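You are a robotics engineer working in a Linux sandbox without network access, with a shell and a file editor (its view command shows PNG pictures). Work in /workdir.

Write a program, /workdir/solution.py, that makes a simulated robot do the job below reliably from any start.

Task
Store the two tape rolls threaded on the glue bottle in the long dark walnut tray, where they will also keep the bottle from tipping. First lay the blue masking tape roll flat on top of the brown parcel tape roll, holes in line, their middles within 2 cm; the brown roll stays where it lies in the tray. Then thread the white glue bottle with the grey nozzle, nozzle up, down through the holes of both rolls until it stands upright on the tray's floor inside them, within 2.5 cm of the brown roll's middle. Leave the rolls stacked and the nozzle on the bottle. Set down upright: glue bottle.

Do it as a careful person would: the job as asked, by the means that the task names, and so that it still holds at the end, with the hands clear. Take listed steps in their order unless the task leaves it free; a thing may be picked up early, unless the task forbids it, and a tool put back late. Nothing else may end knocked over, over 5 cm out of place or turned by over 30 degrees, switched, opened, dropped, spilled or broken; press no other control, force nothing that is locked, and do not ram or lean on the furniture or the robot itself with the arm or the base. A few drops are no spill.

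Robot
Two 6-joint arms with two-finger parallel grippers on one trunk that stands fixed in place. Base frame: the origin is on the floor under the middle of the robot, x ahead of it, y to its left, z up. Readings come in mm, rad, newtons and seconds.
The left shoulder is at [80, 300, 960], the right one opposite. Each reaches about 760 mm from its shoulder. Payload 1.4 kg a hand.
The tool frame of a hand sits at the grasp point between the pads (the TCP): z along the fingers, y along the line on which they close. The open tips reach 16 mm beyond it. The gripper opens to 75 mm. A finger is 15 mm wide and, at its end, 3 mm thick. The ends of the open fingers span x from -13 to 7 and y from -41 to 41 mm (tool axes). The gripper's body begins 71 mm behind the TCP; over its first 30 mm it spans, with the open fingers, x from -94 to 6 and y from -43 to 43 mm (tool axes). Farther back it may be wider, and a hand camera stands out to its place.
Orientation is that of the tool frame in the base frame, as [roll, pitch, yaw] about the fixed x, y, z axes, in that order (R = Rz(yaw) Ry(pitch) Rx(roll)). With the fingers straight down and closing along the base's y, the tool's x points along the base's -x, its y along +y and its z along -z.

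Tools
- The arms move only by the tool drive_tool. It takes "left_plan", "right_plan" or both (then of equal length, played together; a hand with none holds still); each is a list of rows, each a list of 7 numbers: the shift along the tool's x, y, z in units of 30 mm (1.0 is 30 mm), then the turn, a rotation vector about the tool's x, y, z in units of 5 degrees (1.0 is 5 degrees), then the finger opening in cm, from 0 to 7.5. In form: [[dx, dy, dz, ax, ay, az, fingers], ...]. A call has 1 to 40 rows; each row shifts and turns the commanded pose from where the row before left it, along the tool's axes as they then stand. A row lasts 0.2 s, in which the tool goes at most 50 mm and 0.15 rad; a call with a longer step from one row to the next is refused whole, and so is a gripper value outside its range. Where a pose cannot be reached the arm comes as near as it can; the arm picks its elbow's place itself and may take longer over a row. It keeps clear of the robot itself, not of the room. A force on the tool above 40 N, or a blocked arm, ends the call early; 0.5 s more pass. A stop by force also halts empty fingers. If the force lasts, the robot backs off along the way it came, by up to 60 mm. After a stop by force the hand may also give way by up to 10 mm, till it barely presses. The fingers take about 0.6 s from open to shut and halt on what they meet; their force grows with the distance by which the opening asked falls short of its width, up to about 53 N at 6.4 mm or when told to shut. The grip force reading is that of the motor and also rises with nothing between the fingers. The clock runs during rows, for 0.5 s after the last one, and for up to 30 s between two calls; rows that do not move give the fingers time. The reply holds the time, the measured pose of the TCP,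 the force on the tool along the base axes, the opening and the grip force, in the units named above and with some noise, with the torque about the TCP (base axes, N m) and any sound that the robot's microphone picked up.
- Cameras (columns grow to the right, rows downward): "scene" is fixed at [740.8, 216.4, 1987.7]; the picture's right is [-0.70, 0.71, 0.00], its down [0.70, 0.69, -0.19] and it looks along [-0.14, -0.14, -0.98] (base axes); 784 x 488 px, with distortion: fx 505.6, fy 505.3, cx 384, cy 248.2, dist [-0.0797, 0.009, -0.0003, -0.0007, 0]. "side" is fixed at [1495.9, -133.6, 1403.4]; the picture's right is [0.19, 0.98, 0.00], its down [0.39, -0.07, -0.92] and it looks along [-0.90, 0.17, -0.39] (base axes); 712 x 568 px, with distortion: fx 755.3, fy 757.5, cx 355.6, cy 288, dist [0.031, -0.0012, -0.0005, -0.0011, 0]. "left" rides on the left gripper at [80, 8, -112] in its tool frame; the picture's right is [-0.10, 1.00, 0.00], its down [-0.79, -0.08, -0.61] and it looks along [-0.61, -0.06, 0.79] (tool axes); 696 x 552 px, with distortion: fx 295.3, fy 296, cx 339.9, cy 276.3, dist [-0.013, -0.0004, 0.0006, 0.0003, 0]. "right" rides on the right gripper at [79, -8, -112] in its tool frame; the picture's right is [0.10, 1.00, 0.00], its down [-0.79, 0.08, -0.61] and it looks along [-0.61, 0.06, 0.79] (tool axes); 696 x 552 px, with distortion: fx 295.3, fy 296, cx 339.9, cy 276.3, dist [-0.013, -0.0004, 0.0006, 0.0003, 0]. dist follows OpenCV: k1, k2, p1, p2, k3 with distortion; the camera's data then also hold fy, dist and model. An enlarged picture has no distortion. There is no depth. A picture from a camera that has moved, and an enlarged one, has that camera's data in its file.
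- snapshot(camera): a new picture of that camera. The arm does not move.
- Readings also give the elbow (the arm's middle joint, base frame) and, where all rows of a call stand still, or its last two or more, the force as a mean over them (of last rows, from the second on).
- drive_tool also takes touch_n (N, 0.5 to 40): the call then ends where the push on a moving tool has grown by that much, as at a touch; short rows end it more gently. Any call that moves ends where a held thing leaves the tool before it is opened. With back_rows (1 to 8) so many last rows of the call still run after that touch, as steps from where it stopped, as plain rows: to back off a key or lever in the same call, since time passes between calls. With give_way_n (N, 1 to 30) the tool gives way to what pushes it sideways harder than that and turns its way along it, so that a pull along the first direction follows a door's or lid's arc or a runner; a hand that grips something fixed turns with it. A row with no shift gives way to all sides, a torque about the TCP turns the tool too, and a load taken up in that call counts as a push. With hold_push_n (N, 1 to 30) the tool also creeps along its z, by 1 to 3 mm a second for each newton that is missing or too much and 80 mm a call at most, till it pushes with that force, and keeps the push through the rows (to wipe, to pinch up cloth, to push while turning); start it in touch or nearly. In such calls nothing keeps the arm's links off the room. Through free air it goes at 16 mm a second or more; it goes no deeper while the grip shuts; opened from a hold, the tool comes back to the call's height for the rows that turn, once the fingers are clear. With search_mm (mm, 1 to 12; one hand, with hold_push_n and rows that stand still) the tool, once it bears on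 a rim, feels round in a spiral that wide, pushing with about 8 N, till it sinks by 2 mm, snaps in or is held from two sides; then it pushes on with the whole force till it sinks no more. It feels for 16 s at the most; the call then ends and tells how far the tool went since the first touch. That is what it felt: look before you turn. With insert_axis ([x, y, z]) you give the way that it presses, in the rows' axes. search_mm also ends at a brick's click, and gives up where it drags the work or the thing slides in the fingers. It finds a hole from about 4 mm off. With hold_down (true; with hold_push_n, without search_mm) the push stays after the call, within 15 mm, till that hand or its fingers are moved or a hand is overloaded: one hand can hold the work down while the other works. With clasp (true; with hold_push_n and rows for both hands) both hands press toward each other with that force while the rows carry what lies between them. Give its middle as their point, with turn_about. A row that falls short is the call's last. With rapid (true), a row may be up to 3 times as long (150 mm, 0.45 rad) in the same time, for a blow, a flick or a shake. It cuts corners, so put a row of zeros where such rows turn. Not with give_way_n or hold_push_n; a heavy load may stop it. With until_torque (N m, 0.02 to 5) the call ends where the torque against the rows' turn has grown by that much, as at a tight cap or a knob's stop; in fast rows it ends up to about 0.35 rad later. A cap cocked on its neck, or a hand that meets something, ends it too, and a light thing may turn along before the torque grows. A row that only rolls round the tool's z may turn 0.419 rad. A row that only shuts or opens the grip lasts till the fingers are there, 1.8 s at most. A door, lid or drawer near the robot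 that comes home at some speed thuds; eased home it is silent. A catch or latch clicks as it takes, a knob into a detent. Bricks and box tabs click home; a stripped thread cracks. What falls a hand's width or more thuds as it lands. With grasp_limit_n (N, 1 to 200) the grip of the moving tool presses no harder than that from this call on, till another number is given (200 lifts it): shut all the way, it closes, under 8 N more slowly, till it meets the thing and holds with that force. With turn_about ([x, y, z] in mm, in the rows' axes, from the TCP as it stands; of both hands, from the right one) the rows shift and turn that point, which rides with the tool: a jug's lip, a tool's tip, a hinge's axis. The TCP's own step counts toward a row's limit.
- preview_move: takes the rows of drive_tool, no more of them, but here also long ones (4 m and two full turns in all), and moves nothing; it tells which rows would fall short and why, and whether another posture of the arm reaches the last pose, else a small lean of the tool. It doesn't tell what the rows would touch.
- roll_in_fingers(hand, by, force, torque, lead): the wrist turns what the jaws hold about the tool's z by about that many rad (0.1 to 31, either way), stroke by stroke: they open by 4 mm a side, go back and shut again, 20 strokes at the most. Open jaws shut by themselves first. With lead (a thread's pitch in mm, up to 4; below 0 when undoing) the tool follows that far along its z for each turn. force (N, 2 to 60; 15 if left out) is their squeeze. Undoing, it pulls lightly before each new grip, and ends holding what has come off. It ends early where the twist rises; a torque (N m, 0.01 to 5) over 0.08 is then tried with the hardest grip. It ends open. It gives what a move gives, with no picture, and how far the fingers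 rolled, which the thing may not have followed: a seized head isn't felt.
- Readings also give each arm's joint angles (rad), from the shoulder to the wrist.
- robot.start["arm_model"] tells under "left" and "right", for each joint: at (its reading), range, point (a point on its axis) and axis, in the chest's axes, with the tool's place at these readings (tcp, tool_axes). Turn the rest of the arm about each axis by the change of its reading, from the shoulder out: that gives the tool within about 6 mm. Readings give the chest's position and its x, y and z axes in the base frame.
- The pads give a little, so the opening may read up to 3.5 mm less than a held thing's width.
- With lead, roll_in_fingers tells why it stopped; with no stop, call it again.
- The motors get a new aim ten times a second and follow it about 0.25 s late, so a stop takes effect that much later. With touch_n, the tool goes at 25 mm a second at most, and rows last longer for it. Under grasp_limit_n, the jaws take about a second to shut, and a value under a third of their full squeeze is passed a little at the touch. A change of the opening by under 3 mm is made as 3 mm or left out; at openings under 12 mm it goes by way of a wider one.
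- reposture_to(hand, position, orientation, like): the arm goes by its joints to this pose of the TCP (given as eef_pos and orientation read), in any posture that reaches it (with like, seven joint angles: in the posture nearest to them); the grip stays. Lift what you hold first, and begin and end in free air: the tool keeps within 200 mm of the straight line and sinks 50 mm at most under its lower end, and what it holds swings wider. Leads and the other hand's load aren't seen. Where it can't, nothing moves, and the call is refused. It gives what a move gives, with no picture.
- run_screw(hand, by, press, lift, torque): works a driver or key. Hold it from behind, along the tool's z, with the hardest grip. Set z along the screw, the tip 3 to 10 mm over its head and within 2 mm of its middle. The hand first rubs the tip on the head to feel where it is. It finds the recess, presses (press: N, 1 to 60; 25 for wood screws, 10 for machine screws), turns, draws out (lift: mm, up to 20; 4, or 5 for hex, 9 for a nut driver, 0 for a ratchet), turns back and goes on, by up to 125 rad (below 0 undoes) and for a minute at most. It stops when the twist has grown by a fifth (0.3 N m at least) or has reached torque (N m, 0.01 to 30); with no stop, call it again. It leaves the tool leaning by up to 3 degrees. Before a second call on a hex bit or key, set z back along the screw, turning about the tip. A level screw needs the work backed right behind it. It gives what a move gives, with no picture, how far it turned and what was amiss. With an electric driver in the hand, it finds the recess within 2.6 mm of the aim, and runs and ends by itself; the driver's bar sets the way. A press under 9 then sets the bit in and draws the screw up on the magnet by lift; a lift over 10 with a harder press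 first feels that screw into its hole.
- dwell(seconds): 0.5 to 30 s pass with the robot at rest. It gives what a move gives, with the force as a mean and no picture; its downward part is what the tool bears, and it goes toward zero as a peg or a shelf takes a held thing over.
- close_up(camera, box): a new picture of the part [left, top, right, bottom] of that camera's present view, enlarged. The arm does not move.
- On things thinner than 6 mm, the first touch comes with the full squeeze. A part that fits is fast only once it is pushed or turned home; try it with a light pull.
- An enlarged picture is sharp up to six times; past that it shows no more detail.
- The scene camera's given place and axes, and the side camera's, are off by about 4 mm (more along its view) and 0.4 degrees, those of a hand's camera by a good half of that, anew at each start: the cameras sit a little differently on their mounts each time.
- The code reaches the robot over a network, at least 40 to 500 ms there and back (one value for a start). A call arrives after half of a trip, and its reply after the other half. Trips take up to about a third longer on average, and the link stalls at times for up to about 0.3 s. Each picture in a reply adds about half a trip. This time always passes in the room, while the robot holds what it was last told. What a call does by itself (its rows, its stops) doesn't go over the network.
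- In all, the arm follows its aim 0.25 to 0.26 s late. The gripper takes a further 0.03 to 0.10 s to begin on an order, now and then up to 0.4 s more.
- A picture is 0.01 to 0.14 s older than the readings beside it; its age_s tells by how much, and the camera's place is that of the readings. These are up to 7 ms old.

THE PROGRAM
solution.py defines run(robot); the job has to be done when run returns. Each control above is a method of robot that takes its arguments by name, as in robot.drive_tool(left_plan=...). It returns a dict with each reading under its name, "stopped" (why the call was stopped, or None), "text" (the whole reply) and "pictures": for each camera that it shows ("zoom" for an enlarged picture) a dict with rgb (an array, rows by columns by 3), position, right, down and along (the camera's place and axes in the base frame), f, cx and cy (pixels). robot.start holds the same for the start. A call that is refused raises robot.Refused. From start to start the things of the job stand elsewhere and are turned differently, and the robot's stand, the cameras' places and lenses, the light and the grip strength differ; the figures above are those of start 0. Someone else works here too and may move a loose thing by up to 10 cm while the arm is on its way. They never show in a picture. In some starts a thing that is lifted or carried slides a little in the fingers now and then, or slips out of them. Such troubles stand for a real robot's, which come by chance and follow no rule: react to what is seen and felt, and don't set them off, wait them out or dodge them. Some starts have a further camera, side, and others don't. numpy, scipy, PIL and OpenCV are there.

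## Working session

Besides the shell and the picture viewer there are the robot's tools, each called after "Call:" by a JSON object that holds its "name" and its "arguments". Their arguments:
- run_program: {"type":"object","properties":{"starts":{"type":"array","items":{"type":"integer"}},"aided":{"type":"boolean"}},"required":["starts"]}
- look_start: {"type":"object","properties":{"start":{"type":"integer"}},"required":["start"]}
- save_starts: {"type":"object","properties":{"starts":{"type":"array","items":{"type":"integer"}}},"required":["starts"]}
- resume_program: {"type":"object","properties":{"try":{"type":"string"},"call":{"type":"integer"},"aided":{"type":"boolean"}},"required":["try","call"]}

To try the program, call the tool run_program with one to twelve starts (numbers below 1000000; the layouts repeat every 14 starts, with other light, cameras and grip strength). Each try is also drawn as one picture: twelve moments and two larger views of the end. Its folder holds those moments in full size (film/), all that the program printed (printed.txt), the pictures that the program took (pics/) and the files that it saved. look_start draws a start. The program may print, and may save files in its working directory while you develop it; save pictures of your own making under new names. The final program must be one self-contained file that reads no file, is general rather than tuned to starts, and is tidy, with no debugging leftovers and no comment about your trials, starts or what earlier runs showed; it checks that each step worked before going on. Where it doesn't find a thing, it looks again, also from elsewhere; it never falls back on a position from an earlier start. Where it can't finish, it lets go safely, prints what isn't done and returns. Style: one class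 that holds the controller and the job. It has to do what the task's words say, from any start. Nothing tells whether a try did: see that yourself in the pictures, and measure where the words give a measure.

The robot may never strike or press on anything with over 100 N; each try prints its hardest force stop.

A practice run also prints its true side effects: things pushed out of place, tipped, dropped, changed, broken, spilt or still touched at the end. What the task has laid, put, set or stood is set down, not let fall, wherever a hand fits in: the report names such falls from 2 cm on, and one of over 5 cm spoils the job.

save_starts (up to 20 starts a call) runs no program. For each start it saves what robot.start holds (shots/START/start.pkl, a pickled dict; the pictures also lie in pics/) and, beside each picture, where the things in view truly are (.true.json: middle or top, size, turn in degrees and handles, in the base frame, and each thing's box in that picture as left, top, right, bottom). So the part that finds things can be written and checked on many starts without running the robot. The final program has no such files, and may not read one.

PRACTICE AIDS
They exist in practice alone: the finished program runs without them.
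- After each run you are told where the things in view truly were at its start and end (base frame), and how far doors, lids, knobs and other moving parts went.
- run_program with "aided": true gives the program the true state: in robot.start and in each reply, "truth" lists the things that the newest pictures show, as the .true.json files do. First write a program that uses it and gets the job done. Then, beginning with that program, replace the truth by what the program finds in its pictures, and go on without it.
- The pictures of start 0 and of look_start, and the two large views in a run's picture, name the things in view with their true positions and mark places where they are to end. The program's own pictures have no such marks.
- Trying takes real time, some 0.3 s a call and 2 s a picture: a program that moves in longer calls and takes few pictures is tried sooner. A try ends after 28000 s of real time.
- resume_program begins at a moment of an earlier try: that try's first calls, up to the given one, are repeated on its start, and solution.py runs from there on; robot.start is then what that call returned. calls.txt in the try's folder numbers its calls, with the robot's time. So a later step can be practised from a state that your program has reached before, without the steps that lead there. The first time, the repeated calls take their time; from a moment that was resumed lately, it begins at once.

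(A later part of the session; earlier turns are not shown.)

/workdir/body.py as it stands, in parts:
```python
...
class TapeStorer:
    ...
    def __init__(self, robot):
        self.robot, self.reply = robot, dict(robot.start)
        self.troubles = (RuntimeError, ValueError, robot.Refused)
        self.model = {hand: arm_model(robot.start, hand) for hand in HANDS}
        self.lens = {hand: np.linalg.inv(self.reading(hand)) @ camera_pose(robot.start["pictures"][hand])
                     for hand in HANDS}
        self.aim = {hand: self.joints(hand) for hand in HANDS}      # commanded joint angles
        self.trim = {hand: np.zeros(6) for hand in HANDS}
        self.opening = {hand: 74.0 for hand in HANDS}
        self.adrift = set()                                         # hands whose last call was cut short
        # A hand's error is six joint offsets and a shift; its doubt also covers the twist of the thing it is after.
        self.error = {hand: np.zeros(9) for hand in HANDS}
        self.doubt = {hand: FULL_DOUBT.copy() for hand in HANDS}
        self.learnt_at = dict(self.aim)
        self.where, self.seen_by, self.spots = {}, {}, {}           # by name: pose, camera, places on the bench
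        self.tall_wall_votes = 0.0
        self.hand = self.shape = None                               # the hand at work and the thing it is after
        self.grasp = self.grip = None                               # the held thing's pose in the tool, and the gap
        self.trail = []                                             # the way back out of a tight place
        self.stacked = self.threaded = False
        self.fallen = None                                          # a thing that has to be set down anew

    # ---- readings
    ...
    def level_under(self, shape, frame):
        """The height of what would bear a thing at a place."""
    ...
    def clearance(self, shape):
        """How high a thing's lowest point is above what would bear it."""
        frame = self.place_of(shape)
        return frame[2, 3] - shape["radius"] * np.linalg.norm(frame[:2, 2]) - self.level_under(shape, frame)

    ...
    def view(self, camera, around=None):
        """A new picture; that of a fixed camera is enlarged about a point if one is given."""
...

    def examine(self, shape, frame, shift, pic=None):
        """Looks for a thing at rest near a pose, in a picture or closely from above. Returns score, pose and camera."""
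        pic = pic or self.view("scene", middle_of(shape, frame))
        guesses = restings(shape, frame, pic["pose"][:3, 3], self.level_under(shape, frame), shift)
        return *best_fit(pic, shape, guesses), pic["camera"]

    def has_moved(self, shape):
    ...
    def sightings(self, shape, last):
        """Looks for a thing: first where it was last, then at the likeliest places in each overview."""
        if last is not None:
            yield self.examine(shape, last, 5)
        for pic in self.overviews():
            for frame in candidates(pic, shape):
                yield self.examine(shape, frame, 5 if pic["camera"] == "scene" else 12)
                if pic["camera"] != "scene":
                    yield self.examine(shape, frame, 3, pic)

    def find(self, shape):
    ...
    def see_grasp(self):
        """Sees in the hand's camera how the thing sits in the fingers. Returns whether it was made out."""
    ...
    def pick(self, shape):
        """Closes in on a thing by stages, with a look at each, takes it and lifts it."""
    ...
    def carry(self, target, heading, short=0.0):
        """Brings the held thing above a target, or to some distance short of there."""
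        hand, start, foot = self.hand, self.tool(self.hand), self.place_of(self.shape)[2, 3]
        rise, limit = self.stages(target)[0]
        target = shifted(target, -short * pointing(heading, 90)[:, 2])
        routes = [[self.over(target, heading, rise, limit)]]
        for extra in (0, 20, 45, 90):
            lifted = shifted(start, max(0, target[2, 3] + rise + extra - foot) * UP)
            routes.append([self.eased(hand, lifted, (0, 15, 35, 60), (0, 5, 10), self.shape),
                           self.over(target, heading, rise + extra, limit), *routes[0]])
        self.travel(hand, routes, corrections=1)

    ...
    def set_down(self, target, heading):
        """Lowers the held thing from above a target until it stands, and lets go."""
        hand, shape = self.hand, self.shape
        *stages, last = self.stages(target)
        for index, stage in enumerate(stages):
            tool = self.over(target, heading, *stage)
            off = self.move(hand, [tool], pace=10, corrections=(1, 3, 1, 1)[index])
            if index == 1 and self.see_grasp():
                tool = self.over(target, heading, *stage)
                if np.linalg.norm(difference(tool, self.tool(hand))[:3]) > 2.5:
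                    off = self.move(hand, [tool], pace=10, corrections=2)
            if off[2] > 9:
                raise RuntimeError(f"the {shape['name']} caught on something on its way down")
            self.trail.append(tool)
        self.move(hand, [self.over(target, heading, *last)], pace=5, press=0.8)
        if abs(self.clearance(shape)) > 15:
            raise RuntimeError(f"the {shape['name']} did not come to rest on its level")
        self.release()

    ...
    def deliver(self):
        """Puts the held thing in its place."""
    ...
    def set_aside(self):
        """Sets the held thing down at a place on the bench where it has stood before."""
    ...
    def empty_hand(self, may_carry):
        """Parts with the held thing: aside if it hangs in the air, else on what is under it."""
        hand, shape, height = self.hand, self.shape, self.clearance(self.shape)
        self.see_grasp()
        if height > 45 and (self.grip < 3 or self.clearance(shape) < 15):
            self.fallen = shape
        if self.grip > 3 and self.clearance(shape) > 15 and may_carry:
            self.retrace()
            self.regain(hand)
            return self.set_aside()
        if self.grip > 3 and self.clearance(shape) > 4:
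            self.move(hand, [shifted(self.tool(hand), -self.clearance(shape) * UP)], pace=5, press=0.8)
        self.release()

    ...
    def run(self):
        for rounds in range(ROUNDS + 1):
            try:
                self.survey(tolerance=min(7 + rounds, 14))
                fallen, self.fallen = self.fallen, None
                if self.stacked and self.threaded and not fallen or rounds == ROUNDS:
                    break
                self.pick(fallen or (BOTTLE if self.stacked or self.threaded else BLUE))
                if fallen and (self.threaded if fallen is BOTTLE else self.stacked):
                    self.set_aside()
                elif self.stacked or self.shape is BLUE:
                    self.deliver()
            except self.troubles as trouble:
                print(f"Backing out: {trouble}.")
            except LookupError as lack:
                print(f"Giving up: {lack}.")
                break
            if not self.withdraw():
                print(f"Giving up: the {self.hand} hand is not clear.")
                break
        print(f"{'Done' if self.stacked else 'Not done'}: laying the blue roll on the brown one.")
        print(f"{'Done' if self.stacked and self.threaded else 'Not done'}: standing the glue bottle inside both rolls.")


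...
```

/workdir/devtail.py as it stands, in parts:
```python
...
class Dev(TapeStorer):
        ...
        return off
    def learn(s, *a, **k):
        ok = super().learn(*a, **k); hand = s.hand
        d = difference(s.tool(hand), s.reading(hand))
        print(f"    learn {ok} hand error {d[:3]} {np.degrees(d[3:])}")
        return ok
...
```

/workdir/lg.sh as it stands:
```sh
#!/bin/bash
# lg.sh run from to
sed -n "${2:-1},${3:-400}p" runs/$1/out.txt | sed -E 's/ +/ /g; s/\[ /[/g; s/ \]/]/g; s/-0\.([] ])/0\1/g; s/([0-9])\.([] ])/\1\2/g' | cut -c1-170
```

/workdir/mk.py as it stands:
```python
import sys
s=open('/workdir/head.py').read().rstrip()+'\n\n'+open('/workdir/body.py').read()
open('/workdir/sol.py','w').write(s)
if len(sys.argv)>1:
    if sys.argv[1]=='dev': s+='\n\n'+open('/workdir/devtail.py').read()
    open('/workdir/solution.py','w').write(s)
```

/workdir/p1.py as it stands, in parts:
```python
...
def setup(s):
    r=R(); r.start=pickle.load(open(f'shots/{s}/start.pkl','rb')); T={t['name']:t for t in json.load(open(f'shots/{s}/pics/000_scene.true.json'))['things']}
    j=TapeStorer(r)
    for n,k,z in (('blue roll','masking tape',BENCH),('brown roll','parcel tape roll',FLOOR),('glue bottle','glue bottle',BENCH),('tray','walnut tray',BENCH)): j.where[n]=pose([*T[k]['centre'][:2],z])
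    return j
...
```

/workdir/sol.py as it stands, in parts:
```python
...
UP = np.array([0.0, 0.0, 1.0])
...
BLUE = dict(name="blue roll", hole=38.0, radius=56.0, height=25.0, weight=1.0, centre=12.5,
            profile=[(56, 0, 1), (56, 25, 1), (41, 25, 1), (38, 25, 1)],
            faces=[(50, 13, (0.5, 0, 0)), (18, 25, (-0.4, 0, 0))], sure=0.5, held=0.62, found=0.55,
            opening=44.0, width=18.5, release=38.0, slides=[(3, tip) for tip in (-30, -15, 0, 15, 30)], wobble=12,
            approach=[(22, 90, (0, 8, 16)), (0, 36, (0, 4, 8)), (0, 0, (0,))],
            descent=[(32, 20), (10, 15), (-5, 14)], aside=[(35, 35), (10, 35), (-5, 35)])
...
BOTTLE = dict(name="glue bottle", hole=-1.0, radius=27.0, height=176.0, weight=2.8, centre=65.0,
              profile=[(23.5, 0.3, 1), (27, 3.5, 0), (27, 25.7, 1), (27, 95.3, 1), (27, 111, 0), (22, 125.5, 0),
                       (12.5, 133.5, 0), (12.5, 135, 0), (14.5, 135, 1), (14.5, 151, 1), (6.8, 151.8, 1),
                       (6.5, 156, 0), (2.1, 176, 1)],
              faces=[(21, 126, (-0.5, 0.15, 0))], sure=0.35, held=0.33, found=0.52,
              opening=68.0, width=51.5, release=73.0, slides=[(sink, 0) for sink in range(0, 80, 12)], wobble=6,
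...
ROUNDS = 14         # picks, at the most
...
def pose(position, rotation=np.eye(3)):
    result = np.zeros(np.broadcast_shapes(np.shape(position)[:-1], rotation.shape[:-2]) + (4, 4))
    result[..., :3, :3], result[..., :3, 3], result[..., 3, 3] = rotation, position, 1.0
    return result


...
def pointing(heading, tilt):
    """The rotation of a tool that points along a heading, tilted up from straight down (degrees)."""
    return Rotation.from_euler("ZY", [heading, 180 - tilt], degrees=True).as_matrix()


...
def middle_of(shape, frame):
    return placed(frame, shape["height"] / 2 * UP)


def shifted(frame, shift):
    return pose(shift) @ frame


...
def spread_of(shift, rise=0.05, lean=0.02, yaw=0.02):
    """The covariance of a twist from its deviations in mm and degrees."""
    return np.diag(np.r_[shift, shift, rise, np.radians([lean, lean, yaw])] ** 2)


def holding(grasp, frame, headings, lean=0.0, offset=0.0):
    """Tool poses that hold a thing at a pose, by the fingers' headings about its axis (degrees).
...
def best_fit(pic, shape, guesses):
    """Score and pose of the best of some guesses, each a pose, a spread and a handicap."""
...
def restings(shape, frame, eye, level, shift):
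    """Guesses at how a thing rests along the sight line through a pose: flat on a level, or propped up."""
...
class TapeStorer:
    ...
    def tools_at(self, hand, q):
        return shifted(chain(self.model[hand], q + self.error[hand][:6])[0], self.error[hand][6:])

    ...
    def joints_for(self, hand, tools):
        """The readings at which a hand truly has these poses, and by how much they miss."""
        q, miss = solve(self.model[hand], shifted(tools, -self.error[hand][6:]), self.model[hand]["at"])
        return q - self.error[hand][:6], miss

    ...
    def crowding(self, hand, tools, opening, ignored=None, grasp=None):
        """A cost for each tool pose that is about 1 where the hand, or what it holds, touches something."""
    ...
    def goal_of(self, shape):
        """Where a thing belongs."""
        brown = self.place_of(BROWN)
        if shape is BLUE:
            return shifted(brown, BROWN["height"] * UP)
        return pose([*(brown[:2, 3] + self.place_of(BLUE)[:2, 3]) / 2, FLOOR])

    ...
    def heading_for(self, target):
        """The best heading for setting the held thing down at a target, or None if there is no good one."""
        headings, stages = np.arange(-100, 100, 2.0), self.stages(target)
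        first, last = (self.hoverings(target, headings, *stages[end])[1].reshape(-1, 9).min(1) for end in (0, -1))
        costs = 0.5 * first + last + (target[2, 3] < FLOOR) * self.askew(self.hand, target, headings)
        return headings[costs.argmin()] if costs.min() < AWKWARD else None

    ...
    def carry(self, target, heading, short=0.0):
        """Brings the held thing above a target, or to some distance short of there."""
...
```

```bash
cd /workdir && ./lg.sh 017_start3 1 400 | grep -E "fit.* (left|right)|move" | cut -c1-150 | tail -42
```

```text
 c12 t14 move left [274.9 169.9 950] h-26 tilt15 calls 1 off [-0.8 0.1 0.8] rot [-0.2 -0.2 0.1] F [5.5 -1.4 2.1] gap 75.0
 c13 t18 move right [274.9 -170.1 950] h26 tilt15 calls 1 off [-0.4 -0.5 2.1] rot [0.4 -0.2 -0.2] F [3.3 -0.3 1.6] gap 75.0
 c19 t24 move left [339.9 299.9 950] h-0 tilt15 calls 1 off [-1.4 0.9 -2] rot [0.2 0.4 0] F [2.4 -0.8 0.8] gap 75.0
 c20 t27 move right [339.9 -300.1 950] h-0 tilt15 calls 1 off [-1.3 0.3 -2.2] rot [0.1 0.2 -0.1] F [0 1.7 3] gap 75.0
 c31 t39 move left [449.9 254.9 1060] h-0 tilt40 calls 1 off [1.9 -1.3 -0.5] rot [-0.1 0.1 0] F [1.9 0.6 1.2] gap 75.0
 c33 t42 move left [339.9 299.9 950] h-0 tilt15 calls 1 off [0.9 1.4 1.9] rot [-0.2 -0.1 0.3] F [5.2 -1.1 1.7] gap 75.0
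 fit047 left glue bottle score 0.18 tw [0.8 0.1 0] [0 0 0] at [598.8 -49.1 866] vs truth [-79.2 81.9 6] tilt 0.0/0
 fit048 left glue bottle score 0.19 tw [5.3 4.9 -6.8] [2.8 -0.4 0] at [573.5 -11 874.2] vs truth [-105 116.4 14.1] tilt 2.8/0
 fit051 left glue bottle score 0.22 tw [0.3 0.7 0] [0 0 0] at [697.8 243.2 860] vs truth [19.8 374.2 0] tilt 0.0/0
 fit052 left glue bottle score 0.23 tw [-0.7 -5.3 -2.6] [-0.3 -2.3 0] at [657.9 239.2 872.4] vs truth [-23 370.5 12.3] tilt 2.3/0
 fit055 left glue bottle score 0.27 tw [-0.1 0 0] [0 0 0] at [849.9 122.5 860] vs truth [171.9 253.5 0] tilt 0.0/0
 fit056 left glue bottle score 0.13 tw [-2.2 0 -41.4] [-0.3 -8.3 0] at [793.3 136.7 833.6] vs truth [104.6 268.1 -27.2] tilt 8.3/0
 fit059 left glue bottle score 0.16 tw [0 0.1 0] [0 0 0] at [525 380.1 860] vs truth [-153 511.1 0] tilt 0.0/0
 fit060 left glue bottle score 0.17 tw [-1.3 3.9 -0.3] [2.9 -2.9 0] at [502.6 371.7 874.7] vs truth [-179.2 499 14.5] tilt 4.1/0
 c38 t49 move right [449.9 -255.1 1060] h-0 tilt40 calls 1 off [-0.2 -0.2 -2.6] rot [0.2 0.3 -0.2] F [-3.6 -1.3 -2.6] gap 75.0
 c40 t52 move right [339.9 -300.1 950] h-0 tilt15 calls 1 off [-1.4 0.8 0.3] rot [-0.1 0 -0.3] F [4.5 0.6 1.3] gap 75.0
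 fit063 right glue bottle score 0.21 tw [0 -0.1 0] [0 0 0] at [867.5 352.4 860] vs truth [189.5 483.4 0] tilt 0.0/0
 fit064 right glue bottle score 0.24 tw [0.2 -0.4 -8.2] [1.8 1.2 0] at [810.7 288.4 866.8] vs truth [134.3 417.2 6.7] tilt 2.1/0
 fit067 right glue bottle score 0.18 tw [-0.3 0 0] [0 0 0] at [774.7 242.5 860] vs truth [96.7 373.5 0] tilt 0.0/0
 fit068 right glue bottle score 0.25 tw [0.3 -0.1 6.3] [0.4 2.2 0] at [727.9 190 881.3] vs truth [52.7 320.5 21.2] tilt 2.2/0
 fit071 right glue bottle score 0.47 tw [0.6 1.1 0] [0 0 0] at [658.1 -136.4 860] vs truth [-19.9 -5.4 0] tilt 0.0/0
 fit072 right glue bottle score 0.26 tw [-0.2 4.5 7.1] [0.3 1 0] at [622 -145.9 882.1] vs truth [-54.7 -15.4 22.1] tilt 1.1/0
 fit075 right glue bottle score 0.12 tw [0.4 -0.2 0] [0 0 0] at [577.9 -425.2 860] vs truth [-100.1 -294.2 0] tilt 0.0/0
 fit076 right glue bottle score 0.19 tw [-0.8 -11.2 8.3] [-12.2 -0.7 0] at [549.7 -419.3 883.3] vs truth [-129.2 -272.6 21.6] tilt 12.3/0
```

View /workdir/runs/017_start8/film.png

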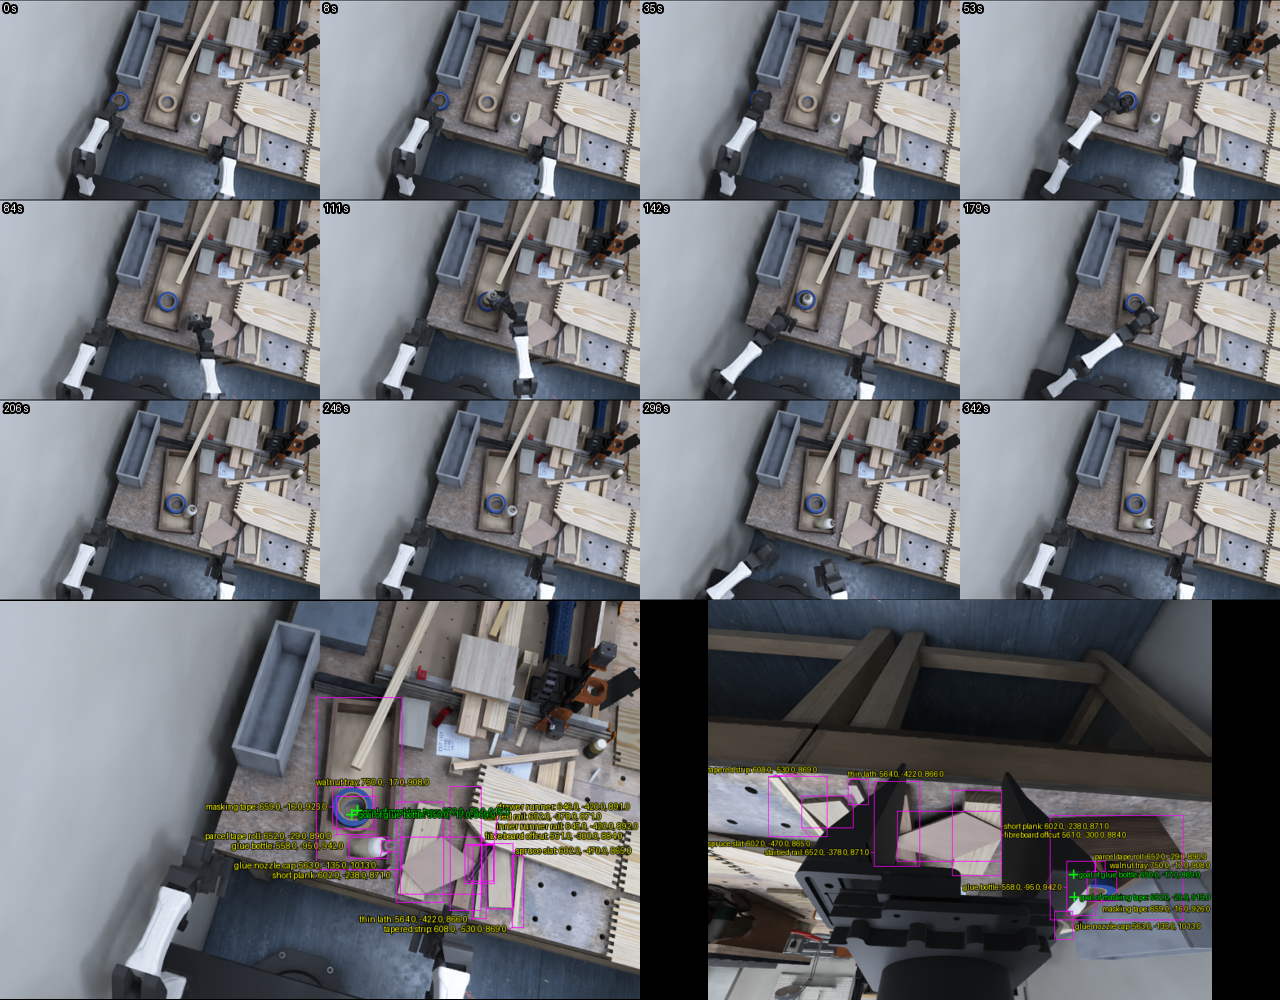

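```bash
cd /workdir && cat > t3.py <<'EOF'
from p1 import *
j=setup(8); j.where['blue roll']=j.goal_of(BLUE); j.where['glue bottle']=j.goal_of(BOTTLE)
j.hand,j.shape='left',BOTTLE; j.grasp=np.linalg.inv(pose([2,0,104],pointing(0,56))); j.opening['left']=0; j.reply['left_finger_gap']=53.3
t=holding(j.grasp,shifted(j.goal_of(BOTTLE),35*UP),np.array([-24.]))[0]
q=j.joints_for('left',t[None])[0][0]; j.joints=lambda h:q
def travel(hand,routes,corrections=0):
    for route in routes:
        goals,misses=j.joints_for(hand,np.array(route)); st=[q,*goals]
        tools=j.tools_at(hand,np.vstack([np.linspace(a,b,16) for a,b in zip(st,st[1:])]))
        c=j.crowding(hand,tools,53,BOTTLE,j.grasp); print([r[:3,3].round().tolist() for r in route],misses.round(1),'\n',c.round(1))
j.travel=travel
spot=pose([594,-131,860.]); h=j.heading_for(spot); print(h); j.carry(spot,h)
EOF
python3 t3.py
```

```text
-34.0
[[582.0, -123.0, 1007.0]] [0.] 
 [0.5 2.3 5.1 4.6 5.2 5.3 7.5 5.4 2.6 2.9 3.  2.9 0.7 0.2 0.  0. ]
[[660.0, 31.0, 1005.0], [582.0, -123.0, 1007.0], [582.0, -123.0, 1007.0]] [0. 0. 0.] 
 [0.5 0.5 0.6 0.7 0.7 0.8 0.9 1.  1.  1.1 1.2 1.2 1.3 1.3 1.3 1.4 1.4 3.5 5.5 4.8 5.6 6.3 7.9 5.1 2.9 3.  3.  2.9 0.7 0.2 0.  0.  0.  0.  0.  0.  0.  0.  0.  0.  0.  0.  0.  0.  0.  0.  0.  0. ]
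[[660.0, 31.0, 1024.0], [582.0, -123.0, 1027.0], [582.0, -123.0, 1007.0]] [0. 0. 0.] 
 [0.5 0.5 0.6 0.6 0.6 0.7 0.8 0.9 1.  1.1 1.1 1.2 1.1 1.1 1.1 1.  1.  2.3 3.6 3.7 3.1 4.4 6.2 4.4 2.8 2.5 3.  2.  0.7 0.2 0.  0.  0.  0.  0.  0.  0.  0.  0.  0.  0.  0.  0.  0.  0.  0.  0.  0. ]
[[660.0, 31.0, 1049.0], [578.0, -120.0, 1053.0], [582.0, -123.0, 1007.0]] [0. 0. 0.] 
 [0.5 0.6 0.7 0.9 1.1 1.2 1.2 1.2 1.3 1.4 1.6 1.4 1.  0.7 0.4 0.3 0.3 0.5 0.6 0.7 1.  2.3 3.3 2.6 2.8 2.1 2.3 1.7 0.4 0.1 0.  0.  0.  0.  0.  0.  0.  0.  0.  0.  0.  0.  0.  0.  0.  0.  0.  0. ]
[[646.0, 37.0, 1094.0], [596.0, -132.0, 1094.0], [582.0, -123.0, 1007.0]] [  0.  419.8   0. ] 
 [ 0.5  0.5  0.5  0.5  0.4  0.4  0.4  0.3  0.1  0.1  0.   0.   0.   0.   0.   0.   0.   0.1  2.1  3.4  5.5  5.6 19.1 20.1 23.3 24.1 28.  42.3 42.2 41.3 41.6 55.7 55.7 44.4 41.6 41.7 42.9 42.7 43.2
 32.8 25.5 23.  23.8 21.7 19.5  1.8  0.1  0. ]
```

```bash
cd /workdir && python3 - <<'EOF'
b=open('body.py').read()
def rep(s,a,c):
    assert s.count(a)==1,(s.count(a),a); return s.replace(a,c)
b=rep(b,'''        self.fallen = None                                          # a thing that has to be set down anew
''','')
b=rep(b,'''        hand, shape, height = self.hand, self.shape, self.clearance(self.shape)
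        self.see_grasp()
        if height > 45 and (self.grip < 3 or self.clearance(shape) < 15):
            self.fallen = shape
''','''        hand, shape = self.hand, self.shape
        self.see_grasp()
''')
b=rep(b,'''                fallen, self.fallen = self.fallen, None
                if self.stacked and self.threaded and not fallen or rounds == ROUNDS:
                    break
                self.pick(fallen or (BOTTLE if self.stacked or self.threaded else BLUE))
                if fallen and (self.threaded if fallen is BOTTLE else self.stacked):
                    self.set_aside()
                elif self.stacked or self.shape is BLUE:
                    self.deliver()
''','''                if self.stacked and self.threaded or rounds == ROUNDS:
                    break
                self.pick(BOTTLE if self.stacked or self.threaded else BLUE)
                if self.threaded:
                    self.set_aside()                                # it is in the way of putting the blue roll right
                else:
                    self.deliver()
''')
b=rep(b,'''        print(f"{'Done' if self.stacked and self.threaded else 'Not done'}: standing the glue bottle inside both rolls.")''',
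'''        print(f"{'Done' if self.stacked and self.threaded else 'Not done'}: standing the glue bottle inside them.")''')
b=rep(b,'for extra in (0, 20, 45, 90):','for extra in (0, 20, 45, 75):')
b=rep(b,'''    def examine(self, shape, frame, shift, pic=None):
        """Looks for a thing at rest near a pose, in a picture or closely from above. Returns score, pose and camera."""
        pic = pic or self.view("scene", middle_of(shape, frame))
        guesses = restings(shape, frame, pic["pose"][:3, 3], self.level_under(shape, frame), shift)
        return *best_fit(pic, shape, guesses), pic["camera"]
''','''    def examine(self, shape, frame, shift):
        """Looks closely from above for a thing at rest near a pose. Returns score, pose and camera."""
        pic = self.view("scene", middle_of(shape, frame))
        guesses = restings(shape, frame, pic["pose"][:3, 3], self.level_under(shape, frame), shift)
        return *best_fit(pic, shape, guesses), pic["camera"]
''')
b=rep(b,'''                    yield self.examine(shape, frame, 3, pic)
''','''                    yield best_fit(pic, shape, [(frame, spread_of(12, 8, 3), 0.0)])[0], frame, pic["camera"]
''')
b=rep(b,'''        """Looks for a thing: first where it was last, then at the likeliest places in each overview."""''','''        """Score, pose and camera of looks where a thing was last, then at the likeliest places in each overview."""''')
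open('body.py','w').write(b)
d=open('devtail.py').read()
d=rep(d,'''    def learn(s, *a, **k):''','''    def travel(s, *a, **k):
        s.crowds = []
        try: return super().travel(*a, **k)
        finally: print('  routes', 'held' if s.grasp is not None else 'empty', ' '.join(f'{c[0]:.1f}/{c.max():.1f}/{c[-1]:.1f}' for c in s.crowds)); s.crowds = None
    def crowding(s, *a, **k):
        c = super().crowding(*a, **k)
        if getattr(s, 'crowds', None) is not None: s.crowds.append(c)
        return c
    def learn(s, *a, **k):''')
open('devtail.py','w').write(d)
EOF
python3 mk.py dev
```

```text
(no output)
```

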